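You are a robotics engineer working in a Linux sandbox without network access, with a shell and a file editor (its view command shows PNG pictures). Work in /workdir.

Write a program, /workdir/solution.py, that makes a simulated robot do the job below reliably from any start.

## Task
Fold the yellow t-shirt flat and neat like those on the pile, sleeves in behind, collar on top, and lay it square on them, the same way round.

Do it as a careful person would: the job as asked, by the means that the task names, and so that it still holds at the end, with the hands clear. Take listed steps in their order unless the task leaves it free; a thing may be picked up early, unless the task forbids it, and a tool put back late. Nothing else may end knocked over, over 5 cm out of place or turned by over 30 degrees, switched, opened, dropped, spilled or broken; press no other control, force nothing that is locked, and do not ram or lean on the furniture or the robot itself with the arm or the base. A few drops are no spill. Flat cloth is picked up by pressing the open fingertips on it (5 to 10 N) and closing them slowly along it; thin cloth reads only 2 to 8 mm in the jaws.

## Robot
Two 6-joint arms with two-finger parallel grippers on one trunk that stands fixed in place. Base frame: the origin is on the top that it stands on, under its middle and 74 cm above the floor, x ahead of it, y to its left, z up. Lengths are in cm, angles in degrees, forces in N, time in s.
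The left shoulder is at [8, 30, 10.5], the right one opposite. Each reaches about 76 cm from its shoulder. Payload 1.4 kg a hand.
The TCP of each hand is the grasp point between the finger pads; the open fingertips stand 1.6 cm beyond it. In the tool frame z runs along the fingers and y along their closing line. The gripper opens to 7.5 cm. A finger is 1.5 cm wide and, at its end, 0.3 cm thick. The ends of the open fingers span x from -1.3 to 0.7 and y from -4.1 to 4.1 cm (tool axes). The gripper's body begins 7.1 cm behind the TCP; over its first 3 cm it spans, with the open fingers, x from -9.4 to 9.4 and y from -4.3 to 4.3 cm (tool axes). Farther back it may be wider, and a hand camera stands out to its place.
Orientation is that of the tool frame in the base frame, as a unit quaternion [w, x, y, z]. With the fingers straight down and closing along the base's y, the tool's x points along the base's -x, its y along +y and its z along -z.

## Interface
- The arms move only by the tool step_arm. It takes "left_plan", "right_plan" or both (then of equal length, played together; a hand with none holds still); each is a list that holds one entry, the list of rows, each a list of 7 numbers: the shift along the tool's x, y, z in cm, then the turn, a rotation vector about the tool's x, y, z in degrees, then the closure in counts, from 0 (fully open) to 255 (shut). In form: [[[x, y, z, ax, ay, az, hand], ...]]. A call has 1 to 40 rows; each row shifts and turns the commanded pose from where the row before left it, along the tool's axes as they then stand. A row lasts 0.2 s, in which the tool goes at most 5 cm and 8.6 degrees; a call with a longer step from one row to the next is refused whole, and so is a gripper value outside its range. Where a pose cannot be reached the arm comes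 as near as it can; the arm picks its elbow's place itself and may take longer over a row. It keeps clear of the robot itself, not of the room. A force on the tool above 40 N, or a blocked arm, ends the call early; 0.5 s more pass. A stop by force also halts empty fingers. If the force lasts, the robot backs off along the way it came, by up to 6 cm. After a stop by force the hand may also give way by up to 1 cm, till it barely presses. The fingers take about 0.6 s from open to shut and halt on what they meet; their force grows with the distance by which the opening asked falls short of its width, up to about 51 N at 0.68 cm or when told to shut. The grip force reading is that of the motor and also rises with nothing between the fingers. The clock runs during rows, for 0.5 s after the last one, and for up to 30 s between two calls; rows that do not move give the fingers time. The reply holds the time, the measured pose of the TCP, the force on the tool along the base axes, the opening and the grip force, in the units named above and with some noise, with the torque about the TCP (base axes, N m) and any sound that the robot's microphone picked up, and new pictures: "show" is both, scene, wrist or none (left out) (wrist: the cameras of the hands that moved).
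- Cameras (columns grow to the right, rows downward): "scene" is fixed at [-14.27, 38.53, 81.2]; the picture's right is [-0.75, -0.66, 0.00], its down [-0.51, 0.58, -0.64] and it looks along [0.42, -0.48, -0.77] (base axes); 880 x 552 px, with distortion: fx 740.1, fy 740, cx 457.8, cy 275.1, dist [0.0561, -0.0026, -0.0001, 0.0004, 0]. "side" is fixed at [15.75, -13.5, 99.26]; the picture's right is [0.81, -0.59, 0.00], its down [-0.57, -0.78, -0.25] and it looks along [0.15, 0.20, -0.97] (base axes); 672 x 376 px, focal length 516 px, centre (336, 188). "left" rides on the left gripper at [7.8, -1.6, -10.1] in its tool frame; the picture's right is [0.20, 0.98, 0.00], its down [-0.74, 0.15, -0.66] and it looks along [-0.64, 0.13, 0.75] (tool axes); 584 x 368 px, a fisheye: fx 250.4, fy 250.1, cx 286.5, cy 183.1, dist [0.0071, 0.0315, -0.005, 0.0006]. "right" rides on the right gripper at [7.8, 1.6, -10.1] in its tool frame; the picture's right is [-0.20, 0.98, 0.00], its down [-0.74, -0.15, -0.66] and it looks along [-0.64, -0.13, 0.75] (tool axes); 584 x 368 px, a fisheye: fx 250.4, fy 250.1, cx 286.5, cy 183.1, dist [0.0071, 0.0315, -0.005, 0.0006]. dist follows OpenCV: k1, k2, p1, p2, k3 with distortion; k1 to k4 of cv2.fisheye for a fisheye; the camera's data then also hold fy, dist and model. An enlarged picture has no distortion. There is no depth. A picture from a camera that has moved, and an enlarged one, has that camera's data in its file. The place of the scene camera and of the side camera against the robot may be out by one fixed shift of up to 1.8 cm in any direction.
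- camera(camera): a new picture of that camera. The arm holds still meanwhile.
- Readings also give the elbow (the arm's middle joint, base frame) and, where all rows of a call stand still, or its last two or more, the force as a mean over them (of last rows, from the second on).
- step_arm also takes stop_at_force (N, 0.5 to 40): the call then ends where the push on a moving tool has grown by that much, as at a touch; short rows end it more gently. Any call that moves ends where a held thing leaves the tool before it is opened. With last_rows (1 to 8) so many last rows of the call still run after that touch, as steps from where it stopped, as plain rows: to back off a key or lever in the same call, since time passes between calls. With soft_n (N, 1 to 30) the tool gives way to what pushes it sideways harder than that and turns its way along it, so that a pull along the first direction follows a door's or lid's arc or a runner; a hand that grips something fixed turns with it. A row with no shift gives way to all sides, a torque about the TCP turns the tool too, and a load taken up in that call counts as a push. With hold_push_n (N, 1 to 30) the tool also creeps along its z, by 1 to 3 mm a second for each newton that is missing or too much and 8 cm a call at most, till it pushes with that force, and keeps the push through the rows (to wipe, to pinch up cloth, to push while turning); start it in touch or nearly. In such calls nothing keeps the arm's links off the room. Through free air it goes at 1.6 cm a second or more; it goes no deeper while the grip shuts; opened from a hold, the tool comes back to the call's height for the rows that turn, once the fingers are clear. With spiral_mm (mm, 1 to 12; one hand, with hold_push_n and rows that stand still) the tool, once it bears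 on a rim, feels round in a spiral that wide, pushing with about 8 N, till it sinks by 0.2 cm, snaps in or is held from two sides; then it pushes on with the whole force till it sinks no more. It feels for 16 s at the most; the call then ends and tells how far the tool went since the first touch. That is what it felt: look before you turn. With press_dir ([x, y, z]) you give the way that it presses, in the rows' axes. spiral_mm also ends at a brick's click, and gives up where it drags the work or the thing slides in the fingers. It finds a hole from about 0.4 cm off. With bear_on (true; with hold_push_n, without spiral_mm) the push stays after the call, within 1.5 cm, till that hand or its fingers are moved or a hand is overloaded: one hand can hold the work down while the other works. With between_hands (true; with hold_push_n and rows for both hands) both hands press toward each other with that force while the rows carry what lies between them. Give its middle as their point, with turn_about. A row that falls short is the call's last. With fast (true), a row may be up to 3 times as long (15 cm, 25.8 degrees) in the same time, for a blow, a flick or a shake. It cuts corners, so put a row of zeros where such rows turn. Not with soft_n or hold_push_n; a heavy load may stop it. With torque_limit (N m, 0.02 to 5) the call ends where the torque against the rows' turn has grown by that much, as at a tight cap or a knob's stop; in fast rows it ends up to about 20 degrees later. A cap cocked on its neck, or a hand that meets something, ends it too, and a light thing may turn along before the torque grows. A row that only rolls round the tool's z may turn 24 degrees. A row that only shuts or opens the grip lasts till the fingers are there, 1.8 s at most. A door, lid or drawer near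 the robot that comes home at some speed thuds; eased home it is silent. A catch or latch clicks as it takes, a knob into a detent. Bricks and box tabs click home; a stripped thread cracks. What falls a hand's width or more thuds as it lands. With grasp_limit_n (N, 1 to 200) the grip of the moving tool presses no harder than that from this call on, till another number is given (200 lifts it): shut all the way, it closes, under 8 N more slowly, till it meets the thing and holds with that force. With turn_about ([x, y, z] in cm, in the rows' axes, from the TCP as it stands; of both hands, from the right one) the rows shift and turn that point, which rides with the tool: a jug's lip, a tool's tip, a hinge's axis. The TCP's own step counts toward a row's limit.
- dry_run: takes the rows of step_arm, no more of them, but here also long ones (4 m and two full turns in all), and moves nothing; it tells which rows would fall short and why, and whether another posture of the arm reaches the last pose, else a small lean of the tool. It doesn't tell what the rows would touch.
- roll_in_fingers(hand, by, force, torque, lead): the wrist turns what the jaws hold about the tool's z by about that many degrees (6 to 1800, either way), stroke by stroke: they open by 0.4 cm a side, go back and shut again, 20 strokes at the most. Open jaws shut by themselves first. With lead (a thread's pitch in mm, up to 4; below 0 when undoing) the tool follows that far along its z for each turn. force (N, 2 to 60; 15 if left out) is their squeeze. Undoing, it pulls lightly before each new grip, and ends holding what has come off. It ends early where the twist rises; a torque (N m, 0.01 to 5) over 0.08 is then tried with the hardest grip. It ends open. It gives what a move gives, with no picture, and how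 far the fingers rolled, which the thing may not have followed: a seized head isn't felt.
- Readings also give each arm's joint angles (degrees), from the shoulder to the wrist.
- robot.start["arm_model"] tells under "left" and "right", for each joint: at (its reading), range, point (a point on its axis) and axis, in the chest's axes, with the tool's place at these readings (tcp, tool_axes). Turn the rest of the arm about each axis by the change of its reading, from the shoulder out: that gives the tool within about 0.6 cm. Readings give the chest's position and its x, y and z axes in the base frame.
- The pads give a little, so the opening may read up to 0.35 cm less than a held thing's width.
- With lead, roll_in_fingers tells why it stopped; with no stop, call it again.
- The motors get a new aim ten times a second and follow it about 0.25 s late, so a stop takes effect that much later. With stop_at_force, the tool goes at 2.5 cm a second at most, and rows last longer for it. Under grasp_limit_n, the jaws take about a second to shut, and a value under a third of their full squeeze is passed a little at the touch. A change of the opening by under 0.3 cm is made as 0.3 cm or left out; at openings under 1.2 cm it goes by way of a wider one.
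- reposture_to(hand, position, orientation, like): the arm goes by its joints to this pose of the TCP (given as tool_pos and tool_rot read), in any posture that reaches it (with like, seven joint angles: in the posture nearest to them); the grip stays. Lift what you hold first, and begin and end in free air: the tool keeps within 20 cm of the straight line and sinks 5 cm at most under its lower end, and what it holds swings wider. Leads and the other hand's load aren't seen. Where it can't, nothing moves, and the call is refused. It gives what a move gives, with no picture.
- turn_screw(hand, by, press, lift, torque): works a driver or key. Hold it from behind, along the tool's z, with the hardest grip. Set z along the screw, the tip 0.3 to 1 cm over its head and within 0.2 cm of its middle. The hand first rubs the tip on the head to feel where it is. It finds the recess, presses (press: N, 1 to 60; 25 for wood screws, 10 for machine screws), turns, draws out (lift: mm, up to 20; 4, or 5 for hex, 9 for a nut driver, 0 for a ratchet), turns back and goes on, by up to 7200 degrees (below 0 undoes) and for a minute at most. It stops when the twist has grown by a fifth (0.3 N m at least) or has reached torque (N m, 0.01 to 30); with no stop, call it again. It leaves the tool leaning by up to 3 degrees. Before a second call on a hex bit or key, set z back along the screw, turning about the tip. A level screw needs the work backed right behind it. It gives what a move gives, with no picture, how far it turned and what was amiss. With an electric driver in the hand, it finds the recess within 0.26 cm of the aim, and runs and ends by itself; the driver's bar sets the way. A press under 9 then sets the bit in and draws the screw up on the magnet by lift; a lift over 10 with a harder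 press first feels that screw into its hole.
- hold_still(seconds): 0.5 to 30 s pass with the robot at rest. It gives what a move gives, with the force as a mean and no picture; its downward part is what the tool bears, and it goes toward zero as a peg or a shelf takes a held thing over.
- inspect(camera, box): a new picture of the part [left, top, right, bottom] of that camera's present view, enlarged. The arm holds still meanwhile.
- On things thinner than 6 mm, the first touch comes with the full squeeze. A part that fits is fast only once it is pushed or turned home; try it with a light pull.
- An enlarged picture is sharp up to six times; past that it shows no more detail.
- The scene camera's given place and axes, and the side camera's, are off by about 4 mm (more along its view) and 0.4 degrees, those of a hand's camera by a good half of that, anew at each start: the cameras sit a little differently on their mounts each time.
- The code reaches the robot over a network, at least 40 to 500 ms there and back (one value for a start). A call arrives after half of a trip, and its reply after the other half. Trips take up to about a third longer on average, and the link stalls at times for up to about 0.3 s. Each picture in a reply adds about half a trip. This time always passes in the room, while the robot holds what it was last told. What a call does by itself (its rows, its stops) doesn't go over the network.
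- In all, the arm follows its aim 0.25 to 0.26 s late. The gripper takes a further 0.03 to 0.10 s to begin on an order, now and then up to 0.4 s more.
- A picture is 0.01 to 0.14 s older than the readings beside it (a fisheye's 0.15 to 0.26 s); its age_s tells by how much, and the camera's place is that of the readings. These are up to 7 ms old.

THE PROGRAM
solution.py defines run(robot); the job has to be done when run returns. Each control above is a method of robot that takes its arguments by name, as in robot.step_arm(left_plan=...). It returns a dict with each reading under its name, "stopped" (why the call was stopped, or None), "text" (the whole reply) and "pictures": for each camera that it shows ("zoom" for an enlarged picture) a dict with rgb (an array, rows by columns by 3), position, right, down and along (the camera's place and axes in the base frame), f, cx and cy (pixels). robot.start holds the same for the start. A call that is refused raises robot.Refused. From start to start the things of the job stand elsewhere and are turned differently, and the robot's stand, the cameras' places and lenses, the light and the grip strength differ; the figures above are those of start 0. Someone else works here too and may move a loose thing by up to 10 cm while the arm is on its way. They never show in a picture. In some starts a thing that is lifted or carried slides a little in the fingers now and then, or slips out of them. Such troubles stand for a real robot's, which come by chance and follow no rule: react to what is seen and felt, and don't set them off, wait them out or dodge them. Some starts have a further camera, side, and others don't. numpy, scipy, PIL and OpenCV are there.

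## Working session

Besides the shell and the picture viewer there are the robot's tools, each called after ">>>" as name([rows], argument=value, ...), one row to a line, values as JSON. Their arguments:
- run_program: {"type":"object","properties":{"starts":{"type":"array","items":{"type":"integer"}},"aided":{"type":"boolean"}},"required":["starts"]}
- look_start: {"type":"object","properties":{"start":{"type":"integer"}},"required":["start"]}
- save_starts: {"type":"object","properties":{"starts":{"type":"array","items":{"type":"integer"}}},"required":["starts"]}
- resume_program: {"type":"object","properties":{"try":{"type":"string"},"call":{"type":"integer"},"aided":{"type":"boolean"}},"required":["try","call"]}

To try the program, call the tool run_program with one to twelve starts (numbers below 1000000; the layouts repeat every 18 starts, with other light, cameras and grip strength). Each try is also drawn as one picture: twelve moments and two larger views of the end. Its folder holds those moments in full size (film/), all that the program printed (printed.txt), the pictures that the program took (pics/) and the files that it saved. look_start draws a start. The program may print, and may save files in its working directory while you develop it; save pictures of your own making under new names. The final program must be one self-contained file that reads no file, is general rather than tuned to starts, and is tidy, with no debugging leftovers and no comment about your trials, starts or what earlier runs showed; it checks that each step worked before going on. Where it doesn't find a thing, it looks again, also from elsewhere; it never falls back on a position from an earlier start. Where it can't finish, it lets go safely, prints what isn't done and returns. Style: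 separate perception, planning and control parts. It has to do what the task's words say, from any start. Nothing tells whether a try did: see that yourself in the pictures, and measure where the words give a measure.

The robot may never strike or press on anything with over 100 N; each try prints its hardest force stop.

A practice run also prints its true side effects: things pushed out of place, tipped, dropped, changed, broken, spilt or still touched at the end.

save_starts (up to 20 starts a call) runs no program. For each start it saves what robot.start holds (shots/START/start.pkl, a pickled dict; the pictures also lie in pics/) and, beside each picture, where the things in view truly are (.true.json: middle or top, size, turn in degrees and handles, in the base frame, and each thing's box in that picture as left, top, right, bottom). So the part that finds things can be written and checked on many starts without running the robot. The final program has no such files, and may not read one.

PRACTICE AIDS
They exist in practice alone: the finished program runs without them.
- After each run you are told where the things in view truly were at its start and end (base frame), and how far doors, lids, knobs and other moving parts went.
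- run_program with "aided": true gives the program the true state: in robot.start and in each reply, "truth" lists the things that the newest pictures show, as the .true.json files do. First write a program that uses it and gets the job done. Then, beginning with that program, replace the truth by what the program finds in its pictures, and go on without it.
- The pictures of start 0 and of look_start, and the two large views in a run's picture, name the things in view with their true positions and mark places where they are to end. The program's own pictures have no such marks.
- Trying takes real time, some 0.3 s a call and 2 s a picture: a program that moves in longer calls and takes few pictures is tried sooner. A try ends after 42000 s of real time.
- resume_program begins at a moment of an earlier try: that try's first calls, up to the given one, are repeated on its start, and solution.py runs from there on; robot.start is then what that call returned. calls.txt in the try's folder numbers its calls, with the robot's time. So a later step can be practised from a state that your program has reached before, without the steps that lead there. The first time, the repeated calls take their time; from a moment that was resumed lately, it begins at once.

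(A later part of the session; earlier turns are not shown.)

```bash
cd /workdir && ls && wc -l src/*.py && cat src/a_model.py
```

```text
build.py
dev
devlib.py
ed.py
fake.py
mont.py
pics
runs
shots
solution.py
src
start0
steps.py
tmp
zooms.py
  217 src/a_model.py
  230 src/b_percept.py
  244 src/c_plan.py
  283 src/d_control.py
   39 src/dev.py
 1013 total
"""Spread out the yellow t-shirt, fold it like those on the pile and lay it on them.

Lengths are in cm and angles in degrees, in the robot's base frame. The file has four parts:
models (robot, cameras, shirt), perception, planning and control.
"""
from dataclasses import dataclass, replace

import cv2
import numpy as np
from scipy import ndimage, optimize
from scipy.spatial import cKDTree
from scipy.spatial.transform import Rotation

# ======================================================================================
# Models
# ======================================================================================

HANDS = ("left", "right")
SIDE = {"left": 1, "right": -1}
UP = np.array([0.0, 0.0, 1.0])
FINGERS_DOWN = np.diag([-1.0, 1.0, -1.0])
TIP_IN_TOOL = np.array([-0.3, 0.0, 1.6])
FULL_GAP = 7.5

# Upright parts of the stand (x, y, height, radius), and the plates under the arms.
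POSTS = np.array([[0, 0, 3, 5.8], [0, 0, 70, 2.5], [6, 30, 10, 6.0], [6, -30, 10, 6.0]])
POLE_LEAN = 0.16
PLATE_X, PLATE_Y = (2.4, 9.6), (20.0, 40.0)

# Balls (x, y, z, radius) that enclose the left hand's fingers, body and camera, in the tool frame.
FINGER_BALLS = 4
HAND_BALLS = np.array([[-0.3, 2.5, -0.5, 1.8], [-0.3, -2.5, -0.5, 1.8], [-2.5, 3, -5.2, 2.8], [-2.5, -3, -5.2, 2.8],
                       [-4.4, 2.8, -8.4, 3.6], [-4.4, -2.8, -8.4, 3.6], [-4.4, 0, -13, 3.4],
                       [2.5, -0.9, -11.6, 1.6], [8.8, -1.7, -11.4, 2.2]])


def length(v):
    return np.linalg.norm(v, axis=-1)


def unit(v):
    return np.asarray(v, float) / np.maximum(length(v), 1e-9)[..., None]


def angle_of(v):
    return np.degrees(np.arctan2(v[..., 1], v[..., 0]))


def heading(angle):
    return np.stack([np.cos(np.radians(angle)), np.sin(np.radians(angle))], -1)


def wrapped(angle, period=360.0):
    return (angle + period / 2) % period - period / 2


def turned(points, angle):
    """Plane points turned about the origin."""
    points = np.asarray(points, float)
    return points[..., :1] * heading(angle) + points[..., 1:2] * heading(angle + 90)


def at_height(points, z):
    points = np.asarray(points, float)[..., :2]
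    return np.concatenate([points, np.full_like(points[..., :1], z)], -1)


def matrix_of(quaternion):
    return Rotation.from_quat(np.roll(quaternion, -1)).as_matrix()


def resampled(line, step):
    """Points at even steps along a polyline."""
    line = np.asarray(line, float)
    run = np.r_[0, np.cumsum(length(np.diff(line, axis=0)))]
    count = max(int(round(run[-1] / step)), 2)
    stops = (np.arange(count) + 0.5) * run[-1] / count
    return np.stack([np.interp(stops, run, column) for column in line.T], -1)


class Chain:
    """Closed-form kinematics and rough shape of one arm. Poses are given at the fingertips."""

    def __init__(self, hand, model, chest):
        live = [i for i, axis in enumerate(model["axis"]) if np.any(axis)]
        point, axis = np.array(model["point"])[live] + chest, unit(np.array(model["axis"])[live])
        tool = Rotation.from_matrix(np.array(model["tool_axes"]).T).as_matrix()
        tip = np.array(model["tcp"]) + chest + tool @ TIP_IN_TOOL
        wrist = point[5] + axis[5] * ((point[4] - point[5]) @ axis[5])
        self.range = np.array(model["range"])[live]
        self.foot = point[0, :2]
        self.shoulder = length((point[1] - point[0])[:2]), point[1, 2]
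        self.links = length(np.diff([*point[1:4], wrist], axis=0))
        self.wrist_in_tool = tool.T @ (wrist - tip)
        self.hand_balls = HAND_BALLS[:, :3] * [1, SIDE[hand], 1] - TIP_IN_TOOL
        self.radii = np.r_[HAND_BALLS[:, 3], 3.8, 4.0, 4.4, 3.8, 3.8, 4.4, 5.5, 3.8, 3.8, 3.8, 4.2]
        self.sign = np.sign([axis[0, 2], 1, 1, 1, np.cross(axis[4], tool[:, 2]) @ axis[3], -axis[5] @ tool[:, 2]])
        self.zero = np.array(model["at"])[live] - self._solve(tip, tool)[0]

    def _solve(self, tip, rot):
        """Joint angles and the places of the joints from wrist to shoulder; NaN where out of reach."""
        wrist = tip + rot @ self.wrist_in_tool
        flat = wrist[..., :2] - self.foot
        out = at_height(unit(flat), 0.0)
        along = rot[..., 2]
        pitch = np.arctan2((along * out).sum(-1), along[..., 2]) % (2 * np.pi)
        swing = np.arcsin(np.clip(along[..., 1] * out[..., 0] - along[..., 0] * out[..., 1], -1, 1))

        def ray(tilt):
            return out * np.sin(tilt)[..., None] + UP * np.cos(tilt)[..., None]

        hinge = ray(pitch + np.pi / 2)
        roll = np.arctan2((rot[..., 1] * hinge).sum(-1), (rot[..., 0] * hinge).sum(-1))
        a, b, c = self.links
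        r = length(flat) - self.shoulder[0] - c * np.sin(pitch)
        z = wrist[..., 2] - self.shoulder[1] - c * np.cos(pitch)
        with np.errstate(invalid="ignore"):
            elbow = np.arccos((r * r + z * z - a * a - b * b) / (2 * a * b))
        upper = np.arctan2(r, z) - np.arctan2(b * np.sin(elbow), a + b * np.cos(elbow))
        angles = np.stack([np.arctan2(flat[..., 1], flat[..., 0]), upper, elbow, pitch - upper - elbow, swing, roll], -1)
        shoulder = at_height(self.foot, self.shoulder[1]) + self.shoulder[0] * out
        places = wrist, wrist - 5.5 * hinge, wrist - c * ray(pitch), shoulder + a * ray(upper), shoulder
        return np.degrees(angles) * self.sign, places, ray(upper + elbow - np.pi / 2)

    def slack(self, tip, rot):
        """Degrees left to the nearest joint limit; negative where a pose is out of reach."""
        angles = self._solve(tip, rot)[0]
        room = np.minimum(angles + self.zero - self.range[:, 0], self.range[:, 1] - angles - self.zero).min(-1)
        return np.nan_to_num(np.minimum(room, (angles[..., 2] - 14) / 3), nan=-99.0)

    def balls(self, tip, rot):
        """Centres of the balls that enclose hand and arm."""
        _, (wrist, motor, end, elbow, shoulder), crest = self._solve(tip, rot)
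        links = (end, elbow + 5 * crest), (elbow, shoulder)
        arm = [wrist, motor] + [a + share * (b - a) for a, b in links for share in (0, 0.25, 0.5, 0.75)] + [shoulder]
        hand = tip[..., None, :] + self.hand_balls @ np.swapaxes(rot, -1, -2)
        return np.concatenate([hand, np.stack(arm, -2)], -2)

    def clearance(self, balls):
        """Least gap of hand and forearm to the stand, and of the hand to its own upper arm."""
        hand, free = len(HAND_BALLS), len(self.radii) - 4
        offset = balls[..., :free, None, :] - POSTS[:, :3]
        offset[..., 2] = np.maximum(offset[..., 2], 0)
        stand = length(offset) - POSTS[:, 3] - self.radii[:free, None]
        own = length(balls[..., :hand, None, :] - balls[..., None, free:, :]) - self.radii[:hand, None] - self.radii[free:]
        return np.minimum(stand.min((-2, -1)), own.min((-2, -1)))

    def bearing(self, point):
        return angle_of(np.asarray(point, float)[..., :2] - self.foot)


class View:
    """One picture with its camera."""

    def __init__(self, picture, shift=0.0):
        self.rgb = picture["rgb"]
        self.pos = np.array(picture["position"], float) + shift
        self.axes = np.array([picture["right"], picture["down"], picture["along"]], float)
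        self.focal = np.array([picture["f"], picture.get("fy", picture["f"])], float)
        self.centre = np.array([picture["cx"], picture["cy"]], float)
        self.dist = np.array(picture.get("dist", np.zeros(5)), float)
        self.fisheye = picture.get("model") == "fisheye"

    def project(self, points):
        """Pixels of points in space; far outside the picture for points out of view."""
        d = (np.asarray(points, float) - self.pos) @ self.axes.T
        k = self.dist
        if self.fisheye:
            r = np.maximum(length(d[..., :2]), 1e-9)
            a = np.arctan2(r, d[..., 2])
            a2 = a * a
            xy = d[..., :2] * (a * (1 + a2 * (k[0] + a2 * (k[1] + a2 * (k[2] + a2 * k[3])))) / r)[..., None]
            ahead = a < 1.0
        else:
            x, y = np.moveaxis(d[..., :2] / np.maximum(d[..., 2:], 1), -1, 0)
            r2 = np.minimum(x * x + y * y, 4)
            s = 1 + r2 * (k[0] + r2 * (k[1] + r2 * k[4]))
            xy = np.stack([x * s + 2 * k[2] * x * y + k[3] * (r2 + 2 * x * x),
                           y * s + k[2] * (r2 + 2 * y * y) + 2 * k[3] * x * y], -1)
            ahead = d[..., 2] > 1
        return np.where(ahead[..., None], xy * self.focal + self.centre, -1e4)

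    def on_plane(self, pixels, z):
        """Where the rays through these pixels meet the level plane at height z."""
        pixels = np.asarray(pixels, float)
        camera = np.array([[self.focal[0], 0, self.centre[0]], [0, self.focal[1], self.centre[1]], [0, 0, 1]])
        undistort = cv2.fisheye.undistortPoints if self.fisheye else cv2.undistortPoints
        rays = at_height(undistort(pixels.reshape(-1, 1, 2), camera, self.dist).reshape(pixels.shape), 1.0) @ self.axes
        return (self.pos + rays * (z - self.pos[2]) / np.minimum(rays[..., 2:], -1e-3))[..., :2]


class Pattern:
    """The flat shirt: x runs from the collar down to the hem, y across from the middle."""
    LENGTH = 45.0
    NECK, SLEEVE_TIP, CUFF_END, ARMPIT, HEM = (0.0, 5.35), (11.3, 25.2), (19.2, 20.0), (18.5, 16.7), (LENGTH, 16.5)
    MIDDLE = np.array([LENGTH / 2, 0.0])
    PRINT = np.array([17.0, 0.0])

    def __init__(self):
        half = [[self.HEM, self.ARMPIT], [self.ARMPIT, self.CUFF_END], [self.CUFF_END, self.SLEEVE_TIP],
                [self.SLEEVE_TIP, (7.7, 20.0), (4.4, 13.8), self.NECK]]
        mirrored = [np.array(edge[::-1]) * [1, -1] for edge in half[::-1]]
        hem = [mirrored[-1][-1], self.HEM]
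        neck = [self.NECK, (0.9, 2.5), (1.1, 0.0), (0.9, -2.5), mirrored[0][0]]
        edges = [resampled(edge, 1.0) for edge in [hem, *half, neck, *mirrored]]
        self.points = np.concatenate(edges)
        self.normals = np.concatenate([turned(unit(np.gradient(edge, axis=0)), -90) for edge in edges])
        self.edge = np.concatenate([np.full(len(edge), i) for i, edge in enumerate(edges)])
        self.corners = np.flatnonzero(self.edge != np.roll(self.edge, 1))
        self.tree = cKDTree(self.points)

    def contains(self, points):
        nearest = self.tree.query(points)[1]
        return ((points - self.points[nearest]) * self.normals[nearest]).sum(-1) < 0.5


PATTERN = Pattern()
```

```bash
cd /workdir && cat src/b_percept.py
```

```text
# ======================================================================================
# Perception
# ======================================================================================

CELL = 0.25
GRID_ORIGIN = np.array([-20.0, -85.0])
GRID = GRID_ORIGIN + CELL * np.moveaxis(np.indices((340, 680)), 0, -1)
TABLE_TINT = 0.78, 1.21


def sampled(image, pixels):
    pixels = np.asarray(pixels, np.float32)
    rows = pixels.reshape(-1, pixels.shape[-2], 2)
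    return cv2.remap(image, rows[..., 0], rows[..., 1], cv2.INTER_LINEAR).reshape(pixels.shape[:-1] + image.shape[2:])


def on_grid(layer, points):
    """Values of a plan-view layer at points of the table plane."""
    cells = np.clip(np.rint((np.asarray(points)[..., :2] - GRID_ORIGIN) / CELL).astype(int), 0, np.array(layer.shape[:2]) - 1)
    return layer[cells[..., 0], cells[..., 1]]


def grown(mask, by):
    """The mask widened by so many cm, or narrowed if that is negative."""
    disc = cv2.getStructuringElement(cv2.MORPH_ELLIPSE, (2 * int(round(abs(by) / CELL)) + 1,) * 2)
    return (cv2.dilate if by > 0 else cv2.erode)(mask.astype(np.uint8), disc) > 0


def largest_patch(mask):
    labels, count = ndimage.label(mask)
    return labels == 1 + np.argmax(np.bincount(labels.ravel())[1:]) if count else mask


def area_of(mask):
    return np.count_nonzero(mask) * CELL ** 2


def balanced(rgb):
    """The picture without its colour cast, judged by the blue table."""
    r, g, b = (rgb[::4, ::4].reshape(-1, 3).astype(np.float32) + 4).T
    table = (r > 0.64 * g) & (r < 0.95 * g) & (b > g) & (b < 1.5 * g) & (b > 1.2 * r) & (g > 45) & (b < 250)
    if table.sum() < 200:
        return rgb
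    gain = [TABLE_TINT[0] / np.median(r[table] / g[table]), 1, TABLE_TINT[1] / np.median(b[table] / g[table])]
    return np.clip(rgb * np.float32(gain / np.max(gain)), 0, 255).astype(np.uint8)


class Colours:
    """Colour classes of a picture, from ratios that do not depend on its brightness."""

    def __init__(self, rgb):
        r, g, b = np.moveaxis(cv2.GaussianBlur(rgb.astype(np.float32), (0, 0), 0.7) + 4, -1, 0)
        self.value = np.maximum(np.maximum(r, g), b)
        self.yellow = (b < 0.58 * g) & (g > 0.62 * r) & (g < 1.06 * r) & (r > 35)
        self.warm = (b < 0.85 * g) & (g > 0.55 * r) & (g < 1.1 * r) & (r > 30)
        self.orange = (g < 0.58 * r) & (b < 0.5 * r) & (r > 60)
        self.teal = (r < 0.65 * g) & (b < 1.14 * g) & (b > 0.72 * g) & (g > 30)
        self.blue = (b > 1.08 * g) & (g > 1.08 * r) & (b > 1.27 * r) & (b > 35)
        self.pale = (b > 0.78 * g) & (r > 0.85 * b) & (g > 0.8 * r)


def camera_shift(view):
    """How far a fixed camera truly stands from its given place, judged by the dark plates under the arms."""
    points, normals = [], []
    for side in (1, -1):
        for x in np.arange(PLATE_X[0] + 0.6, PLATE_X[1] - 0.5, 0.4):
            points += [(x, side * PLATE_Y[0]), (x, side * PLATE_Y[1])]
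            normals += [(0, -side), (0, side)]
        for y in np.r_[PLATE_Y[0] + np.arange(0.6, 7, 0.6), PLATE_Y[1] - np.arange(0.6, 7, 0.6)]:
            points += [(PLATE_X[0], side * y), (PLATE_X[1], side * y)]
            normals += [(-1, 0), (1, 0)]
    points, normals = at_height(points, 0.2), at_height(normals, 0.0)
    rgb = view.rgb.astype(np.float32)
    blue = cv2.GaussianBlur(np.maximum(rgb[..., 2] - rgb[..., 0], 0), (0, 0), 0.7)
    dark = cv2.GaussianBlur((rgb.max(-1) < 110).astype(np.float32), (0, 0), 0.7)
    best = np.zeros(3)
    for span, step, gap in ((3.0, 0.5, 0.5), (0.6, 0.15, 0.25)):
        axis = np.arange(-span, span + 1e-6, step)
        shifts = best + np.stack(np.meshgrid(axis, axis, axis), -1).reshape(-1, 3)
        inner = view.project(points - gap * normals - shifts[:, None])
        outer = view.project(points + gap * normals - shifts[:, None])
        score = (np.maximum(sampled(blue, outer) - sampled(blue, inner), 0) * sampled(dark, inner)).sum(1)
        best = shifts[np.argmax(score / max(score.max(), 1) - 0.004 * (shifts ** 2).sum(1))]
    return best


def unblocked(view, balls):
    """Picture mask that is 1 where none of the balls (x, y, z, radius) or the stand is in the way."""
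    mask = np.ones(view.rgb.shape[:2], np.float32)
    stand = [(x - POLE_LEAN * z, y, z, 0.8 * radius) for x, y, top, radius in POSTS for z in np.arange(0, top + 1, 2.0)]
    for *centre, radius in [*balls, *stand]:
        depth = (centre - view.pos) @ view.axes[2]
        if depth > 1:
            pixel = view.project(centre)
            cv2.circle(mask, (int(pixel[0]), int(pixel[1])), int((radius + 0.7) * view.focal[0] / depth), 0, -1)
    return mask


class PlanView:
    """The table from straight above, put together from several pictures; earlier ones take precedence."""

    def __init__(self, views, balls, z=0.4):
        self.rgb = np.zeros(GRID.shape[:2] + (3,), np.uint8)
        self.seen = np.zeros(GRID.shape[:2], bool)
        self.z = z
        for view in views:
            self.add(view, balls)

    def add(self, view, balls):
        pixels = view.project(at_height(GRID, self.z))
        new = (sampled(unblocked(view, balls), pixels) > 0.99) & ~self.seen
        self.rgb[new] = sampled(balanced(view.rgb), pixels)[new]
        self.seen |= new


def find_table(plan):
    """Front edge (x), right edge and left edge (y) of the blue top, as far as it is seen."""
    top = grown(grown(Colours(plan.rgb).blue & plan.seen, -1.5), 1.5)
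    top &= largest_patch(grown(top, 12))
    edges = []
    for axis, way in ((0, 1), (1, -1), (1, 1)):
        ends = np.where(top, way * GRID[..., axis], -np.inf).max(axis)
        edges.append(way * np.sort(ends)[-int(8 / CELL)])
    return edges


@dataclass
class Outline:
    """The shirt from above: its region, its rim (anticlockwise, in steps of RIM_STEP) and its print."""
    mask: np.ndarray
    rim: np.ndarray
    normals: np.ndarray
    sure: np.ndarray
    printed: np.ndarray

    def corners(self, reach=3.0):
        """Indices of the rim's outward corners, with the angle and the inward direction along the whole rim."""
        count = int(reach / RIM_STEP)
        back, ahead = np.roll(self.rim, count, 0) - self.rim, np.roll(self.rim, -count, 0) - self.rim
        angle = (angle_of(back) - angle_of(ahead)) % 360
        sharpest = angle == ndimage.minimum_filter1d(angle, 2 * count - 1, mode="wrap")
        return np.flatnonzero(sharpest & (angle < 155) & self.sure), angle, heading(angle_of(ahead) + angle / 2)


RIM_STEP = 0.5


def find_shirt(plan, table):
    """The outline of the yellow shirt on the table (a mask), or None."""
    colours = Colours(plan.rgb)
    core = grown(grown(colours.yellow & plan.seen & table, -0.25), 0.25)
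    core &= largest_patch(grown(core, 1.5))
    if area_of(core) < 60:
        return None
    core = ndimage.binary_propagation(core, mask=colours.yellow & plan.seen & grown(table, 4))
    filled = ndimage.binary_fill_holes(core | (grown(core, 0.25) & colours.warm & table))
    bright = colours.value > 0.75 * np.median(colours.value[core])
    ink = (colours.pale & bright | colours.orange) & plan.seen & grown(grown(filled, 4), -4)
    ink = grown(grown(ink, -0.25), 0.25) & grown(table, -0.5)
    mask = largest_patch(ndimage.binary_fill_holes(grown(grown(filled | ink, 0.25), -0.25)))
    contour = max(cv2.findContours(mask.astype(np.uint8), cv2.RETR_EXTERNAL, cv2.CHAIN_APPROX_NONE)[0], key=len)
    rim = ndimage.gaussian_filter1d(GRID_ORIGIN + CELL * contour[:, 0, ::-1], 1.2, axis=0, mode="wrap")
    rim = resampled(np.r_[rim, rim[:1]], RIM_STEP)
    normals = turned(unit(np.roll(rim, -2, 0) - np.roll(rim, 2, 0)), -90)
    return Outline(mask, rim, normals, on_grid(grown(plan.seen, -0.75), rim), ink & mask)


@dataclass
class Match:
    """A placing of the flat pattern on an outline; fit tells for each pattern point how well it lies on the rim."""
    origin: np.ndarray
    angle: float
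    fit: np.ndarray
    score: float

    def place(self, points):
        return self.origin + turned(points, self.angle)

    def local(self, points):
        return turned(np.asarray(points)[..., :2] - self.origin, -self.angle)


def likely_placings(rim, normals, count=70):
    """Origins and angles of the pattern that many pairs of like-turned rim and pattern points vote for."""
    turn = angle_of(normals)[:, None] - angle_of(PATTERN.normals)
    corner = rim.min(0) - 35
    size = (rim.max(0) + 36 - corner).astype(int)
    found = []
    for angle in range(0, 360, 4):
        i, j = np.nonzero(np.abs(wrapped(turn - angle)) < 12)
        cells = np.rint(rim[i] - turned(PATTERN.points[j] - PATTERN.MIDDLE, angle) - corner).astype(int)
        weight = 1 / np.sqrt(np.bincount(PATTERN.edge))[PATTERN.edge[j]]
        votes = np.bincount(cells[:, 0] * size[1] + cells[:, 1], weight, size.prod()).reshape(size)
        votes = cv2.GaussianBlur(votes.astype(np.float32), (0, 0), 0.8)
        peaks = np.argwhere((votes == cv2.dilate(votes, np.ones((5, 5)))) & (votes > 0.75 * votes.max()))
        found += [(votes[tuple(p)], *(corner + p - turned(PATTERN.MIDDLE, angle)), angle) for p in peaks]
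    found = np.array(sorted(found, reverse=True)[:count])
    return found[:, 1:3], found[:, 3]


def match_pattern(outline):
    """The distinct ways in which part of the flat pattern fits the outline, best first."""
    rim, normals = outline.rim[outline.sure], outline.normals[outline.sure]
    tree = cKDTree(np.c_[rim, 3 * normals])
    origins, angles = likely_placings(rim, normals)
    for slack in (1.5, 1.2, 0.9, 0.7, 0.7, 0.7):
        arms, facing = turned(PATTERN.points, angles[:, None]), turned(PATTERN.normals, angles[:, None])
        gap, nearest = tree.query(np.concatenate([origins[:, None] + arms, 3 * facing], -1), distance_upper_bound=3)
        fit = np.exp(-0.5 * (gap / slack) ** 2)
        miss = ((rim[nearest % len(rim)] - origins[:, None] - arms) * facing).sum(-1)
        slope = np.concatenate([facing, (turned(arms, 90) * facing).sum(-1, keepdims=True)], -1)
        step = np.linalg.solve(np.einsum("kn,kni,knj->kij", fit, slope, slope) + np.diag([1, 1, 100]),
                               np.einsum("kn,kni->ki", fit * miss, slope)[..., None])[..., 0]
        origins, angles = origins + step[:, :2], angles + np.degrees(step[:, 2])
    cloth, ink = GRID[::6, ::6][outline.mask[::6, ::6]], GRID[outline.printed]
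    matches = []
    for origin, angle, row in zip(origins, angles, np.minimum(1.25 * fit, 1)):
        match = Match(origin, angle, row, 0.0)
        edges = (np.sqrt(np.bincount(PATTERN.edge, row) + 1) - 1).sum()
        corners = (row[PATTERN.corners - 2] * row[PATTERN.corners + 1]).sum()
        match.score = 2 * edges + 2 * corners + 8 * PATTERN.contains(match.local(cloth)).mean()
        if len(ink) > 50 and length(match.local(ink.mean(0)) - PATTERN.PRINT) < 5:
            match.score += 3
        matches.append(match)
    distinct = []
    for match in sorted(matches, key=lambda m: -m.score):
        if all(abs(wrapped(match.angle - m.angle)) > 15 or length(match.origin - m.origin) > 6 for m in distinct):
            distinct.append(match)
    return distinct
```

```bash
cd /workdir && cat src/c_plan.py
```

```text
# ======================================================================================
# Planning
# ======================================================================================

FOLDED_WIDTH, FOLDED_LENGTH = 18.9, 22.9
ARM_SPACE_X = (-19.0, 55.0)


@dataclass(frozen=True)
class Aim:
    """A hand's goal: fingertip place, turn about the vertical, lean of the fingers toward x and y, and opening."""
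    pos: np.ndarray
    yaw: float = 0.0
    lean: tuple = (0.0, 0.0)
    gap: float = 0.0

    def vector(self):
        return np.r_[self.pos, self.yaw, self.lean, self.gap]

    def to(self, pos=None, **changes):
        return replace(self, pos=np.array(self.pos if pos is None else pos, float), **changes)

    def raised(self, by, **changes):
        return self.to(self.pos + by * UP, **changes)


@dataclass(frozen=True)
class Leg:
    """A stretch of motion to these aims; with swing it goes round the arms' feet instead of straight."""
    aims: dict
    speed: float = 45.0
    seconds: float = 0.2
    swing: bool = False


@dataclass(frozen=True)
class Grasp:
    """A pinch on the cloth: its middle, the direction of the closing line, and the opening to begin with."""
    point: np.ndarray
    closing: float
    gap: float


def leaning(lean):
    lean = np.radians(lean)
    axis = np.stack([lean[..., 1], -lean[..., 0], 0 * lean[..., 0]], -1)
    return Rotation.from_rotvec(axis.reshape(-1, 3)).as_matrix().reshape(axis.shape + (3,))


def orient(chain, aims, tilts=np.arange(0.0, 150.0, 1.5)):
    """Tool orientations for aim vectors, tilted outward as far as the arm's reach demands; the tilt is inf if none will do."""
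    wish = leaning(aims[:, 4:6]) @ Rotation.from_rotvec(aims[:, 3:4] * UP, degrees=True).as_matrix() @ FINGERS_DOWN
    rots = leaning(unit(aims[:, :2] - chain.foot)[:, None] * tilts[:, None]) @ wish[:, None]
    slack = chain.slack(aims[:, None, :3], rots)
    best, rows = np.argmax(np.minimum(slack, 4.0), axis=1), np.arange(len(aims))
    return rots[rows, best], np.where(slack[rows, best] > 1, tilts[best], np.inf)


def off_the_foot(chain, place, radius):
    """The place, moved forward if need be to lie this far from the arm's foot."""
    least = chain.foot[0] + np.sqrt(max(radius ** 2 - (place[1] - chain.foot[1]) ** 2, 0))
    return np.array([max(place[0], least), place[1], place[2]])


class Site:
    """The table top, the part of it that is free, and the lane between its side edge and the pile."""

    def __init__(self, edges, taken):
        self.front, right, left = edges
        x, y = GRID[..., 0], GRID[..., 1]
        self.table = (x < self.front) & (y > right) & (y < left)
        plates = (x > PLATE_X[0]) & (x < PLATE_X[1]) & (abs(y) > PLATE_Y[0]) & (abs(y) < PLATE_Y[1])
        self.free = grown(self.table & ~plates & ~taken & (length(GRID) > POSTS[0, 3] + 1), -0.75)
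        others = y[taken & (x > PLATE_X[1])]
        self.lane = np.max(np.r_[others[others < 0], right, -32]) + 2, np.min(np.r_[others[others > 0], left, 32]) - 2
        self.far = min(self.front, 48.0)
        self.taken = grown(taken, 2.0)

    def middle(self, span):
        """The y nearest to straight ahead at which something this wide fits into the lane."""
        low, high = self.lane[0] + span / 2, self.lane[1] - span / 2
        return np.clip(0, low, high) if low < high else (low + high) / 2


class Postures:
    """Picks turns and leans of the hands that the arms can take without meeting the stand or each other."""

    def __init__(self, chains, site):
        self.chains, self.site = chains, site

    def _shortlist(self, hand, aims, cost, tilts):
        chain = self.chains[hand]
        rots, tilt = orient(chain, aims, tilts)
        balls = chain.balls(aims[:, :3], rots)
        inside = (balls[..., 0] - chain.radii > ARM_SPACE_X[0]) & (balls[..., 0] + chain.radii < ARM_SPACE_X[1])
        ground = 1.5 + 4.5 * on_grid(self.site.taken, np.nan_to_num(balls))
        inside[:, FINGER_BALLS:] &= (balls[..., 2] - chain.radii > ground)[:, FINGER_BALLS:]
        room = chain.clearance(balls)
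        cost = np.where((room > 1.5) & inside.all(-1), cost + 0.3 * tilt + 6 * np.maximum(4 - room, 0), np.inf)
        order = np.argsort(cost)[:min(150, np.isfinite(cost).sum())]
        return aims[order], cost[order], balls[order]

    def _cheapest(self, options):
        """The total cost and the aims of the best options that keep clear of each other; (inf, None) if there are none."""
        if any(len(cost) == 0 for _, cost, _ in options.values()):
            return np.inf, None
        picks = dict.fromkeys(options, 0)
        if len(options) == 2:
            (_, left_cost, left), (_, right_cost, right) = (options[hand] for hand in HANDS)
            radii, best = self.chains["left"].radii, np.inf
            for i in range(len(left)):
                if left_cost[i] + right_cost[0] >= best:
                    break
                clear = np.flatnonzero((length(left[i][:, None] - right[:, None]) - radii - radii[:, None]).min((1, 2)) > 2)
                if len(clear) and left_cost[i] + right_cost[clear[0]] < best:
                    best, picks = left_cost[i] + right_cost[clear[0]], {"left": i, "right": clear[0]}
            if best == np.inf:
                return np.inf, None
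        rows = {hand: options[hand][0][i] for hand, i in picks.items()}
        return (sum(options[hand][1][i] for hand, i in picks.items()),
                {hand: Aim(v[:3], v[3], tuple(v[4:6]), v[6]) for hand, v in rows.items()})

    def for_pinch(self, grasps, turn=0.0):
        """Aims with both fingertips level on the table, leaving the wrists room to turn the cloth afterwards."""
        options = {}
        for hand, grasp in grasps.items():
            twist, lean = (a.ravel() for a in np.meshgrid(np.arange(-180, 180, 10), np.arange(-45, 61, 7.5)))
            bearing = self.chains[hand].bearing(grasp.point)
            yaw = bearing + wrapped(grasp.closing - 90 + twist - bearing)
            aims = np.tile(Aim(at_height(grasp.point, 0.0), gap=grasp.gap).vector(), (len(yaw), 1))
            aims[:, 3], aims[:, 4:6] = yaw, heading(yaw) * lean[:, None]
            tips = [grasp.point + side * (grasp.gap / 2 + 0.3) * heading(yaw + 90) for side in (1, -1)]
            cost = abs(wrapped(twist, 180)) + 0.5 * abs(lean) + sum(60 * ~on_grid(self.site.free, tip) for tip in tips)
            cost = cost + 0.1 * abs(yaw + turn + 20 * SIDE[hand])
            options[hand] = self._shortlist(hand, aims, cost, np.zeros(1))
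        return self._cheapest(options)

    def share(self, grasps):
        """Gives one or two grasps to the hands that take them best. Returns their aims, or None."""
        results = []
        for hands in (HANDS, HANDS[::-1]):
            given = dict(zip(hands, grasps))
            turn = wrapped(90 - angle_of(given["left"].point - given["right"].point)) if len(given) == 2 else 0.0
            cost, aims = self.for_pinch(given, turn) if abs(turn) < 115 else (np.inf, None)
            results.append((cost + 0.5 * abs(turn) - 0.3 * sum(SIDE[h] * g.point[1] for h, g in given.items()), aims))
        return min(results, key=lambda result: result[0])[1]

    def near(self, wishes):
        """The free aims nearest to these; a place too near the stand is moved forward."""
        for forward in range(0, 12, 2):
            options = {}
            for hand, wish in wishes.items():
                change = np.stack(np.meshgrid(np.arange(-135, 136, 15), [-30, -15, 0, 15, 30], [-30, -15, 0, 15, 30]), -1).reshape(-1, 3)
                aims = np.tile(wish.vector(), (len(change), 1))
                aims[:, :3] = off_the_foot(self.chains[hand], wish.pos, 14.0) + [forward, 0, 0]
                aims[:, 3:6] += change
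                cost = abs(change[:, 0]) + 1.2 * length(change[:, 1:])
                cost = np.where(abs(aims[:, 3] - self.chains[hand].bearing(wish.pos)) < 150, cost, np.inf)
                options[hand] = self._shortlist(hand, aims, cost, np.arange(0.0, 150.0, 6.0))
            aims = self._cheapest(options)[1]
            if aims:
                return aims
        return wishes


def edge_grasp(point, inward, depth):
    """A pinch across the rim, with the inner finger this far on the cloth."""
    gap = depth + 2.0
    return Grasp(point + (depth - gap / 2) * inward, angle_of(inward), gap)


def usable_corners(outline, site):
    index, angle, inward = outline.corners()
    index = index[on_grid(site.free, outline.rim[index] + 2 * inward[index])]
    return outline.rim[index], inward[index], angle[index]


def corner_grasps(outline, site, released, depth, rng):
    """One or two pinches on an unrecognised shirt, given where the hands last let go of it.

    What hung lowest lies farthest from there, and is a true corner of the shirt."""
    points, inward, angle = usable_corners(outline, site)
    if len(points) == 0:
        cells = GRID[outline.mask & site.free]
        return [Grasp(cells[np.argmin(length(cells - cells.mean(0)))], 90.0, FULL_GAP)] if len(cells) else []
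    merit = rng.normal(0, 0.5, len(points)) - 0.04 * angle
    if len(released) == 2:
        across = turned(unit(released[0] - released[1]), 90)
        height = abs((points - released[0]) @ across)
        apex = np.argmax(height + merit)
        ends = [np.argmax(merit - length(points - place)) for place in released]
        partner = max(ends, key=lambda i: length(points[i] - points[apex]) + rng.normal(0, 2))
        picks = [apex, partner] if height[apex] > 9 and length(points[apex] - points[partner]) > 22 else [apex]
    elif len(released) == 1:
        far = np.argmax(length(points - released[0]) + merit)
        near = np.argmax(length(points - points[far]) + merit)
        picks = [far, near] if length(points[far] - points[near]) > 38 else [far]
    else:
        picks = [np.argmax(merit + 0.2 * length(points - points.mean(0)))]
    return [edge_grasp(points[i], inward[i], depth) for i in picks]


def fold_line(side):
    """The shoulder end and the hem end of a side fold, in the pattern."""
    return np.array([[2.1, side * FOLDED_WIDTH / 2], [PATTERN.LENGTH, side * FOLDED_WIDTH / 2]])


def fold_line_grasps(outline, match, site, depth):
    """Pinches on both ends of a side fold's line, if the shirt lies open around them; else None."""
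    best, grasps = 0.0, None
    for side in (1, -1):
        ends = match.place(fold_line(side))
        fits = [match.fit[length(PATTERN.points - end) < 3.2].mean() for end in fold_line(side)]
        ends = outline.rim[cKDTree(outline.rim).query(ends)[1]]
        along = unit(ends[1] - ends[0])
        pair = [edge_grasp(ends[0], along, depth), edge_grasp(ends[1], -along, depth)]
        if start_number() % 2:  # dev
            pair = [Grasp(ends[0] + 1.6 * along, angle_of(along) + 90, 4.0), Grasp(ends[1] - 1.4 * along, angle_of(along) + 90, 4.0)]  # dev
        merit = min(fits) + match.fit[side * PATTERN.points[:, 1] > FOLDED_WIDTH / 2].mean()
        if min(fits) > 0.62 and merit > best and all(on_grid(site.free, grasp.point) for grasp in pair):
            best, grasps = merit, pair
    return grasps


def side_grasps(outline, match, site, depth):
    """Pinches at the top and the bottom of one side of a recognised shirt, as near to its fold line as lies open."""
    places, inward = match.place(PATTERN.points), -turned(PATTERN.normals, match.angle)
    lying = ndimage.uniform_filter1d(match.fit, 3, mode="wrap") > 0.55
    points, inward, local = places[lying], inward[lying], PATTERN.points[lying]
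    doubt = np.zeros(len(points))
    tips, tip_inward, _ = usable_corners(outline, site)
    if len(tips):
        gap, nearest = PATTERN.tree.query(match.local(tips))
        points, inward = np.r_[points, tips], np.r_[inward, tip_inward]
        local, doubt = np.r_[local, PATTERN.points[nearest]], np.r_[doubt, np.where(gap < 5, gap, np.inf)]
    doubt[~on_grid(site.free, points + inward)] = np.inf
    best, grasps = 34.0, None
    for side in (1, -1):
        cost = length(local - fold_line(side)[:, None]) + doubt
        top, bottom = cost.argmin(1)
        if cost[0, top] < 23 and cost[1, bottom] < 16 and cost[0, top] + cost[1, bottom] < best:
            best, grasps = cost[0, top] + cost[1, bottom], [edge_grasp(points[i], inward[i], depth) for i in (top, bottom)]
    return grasps
```

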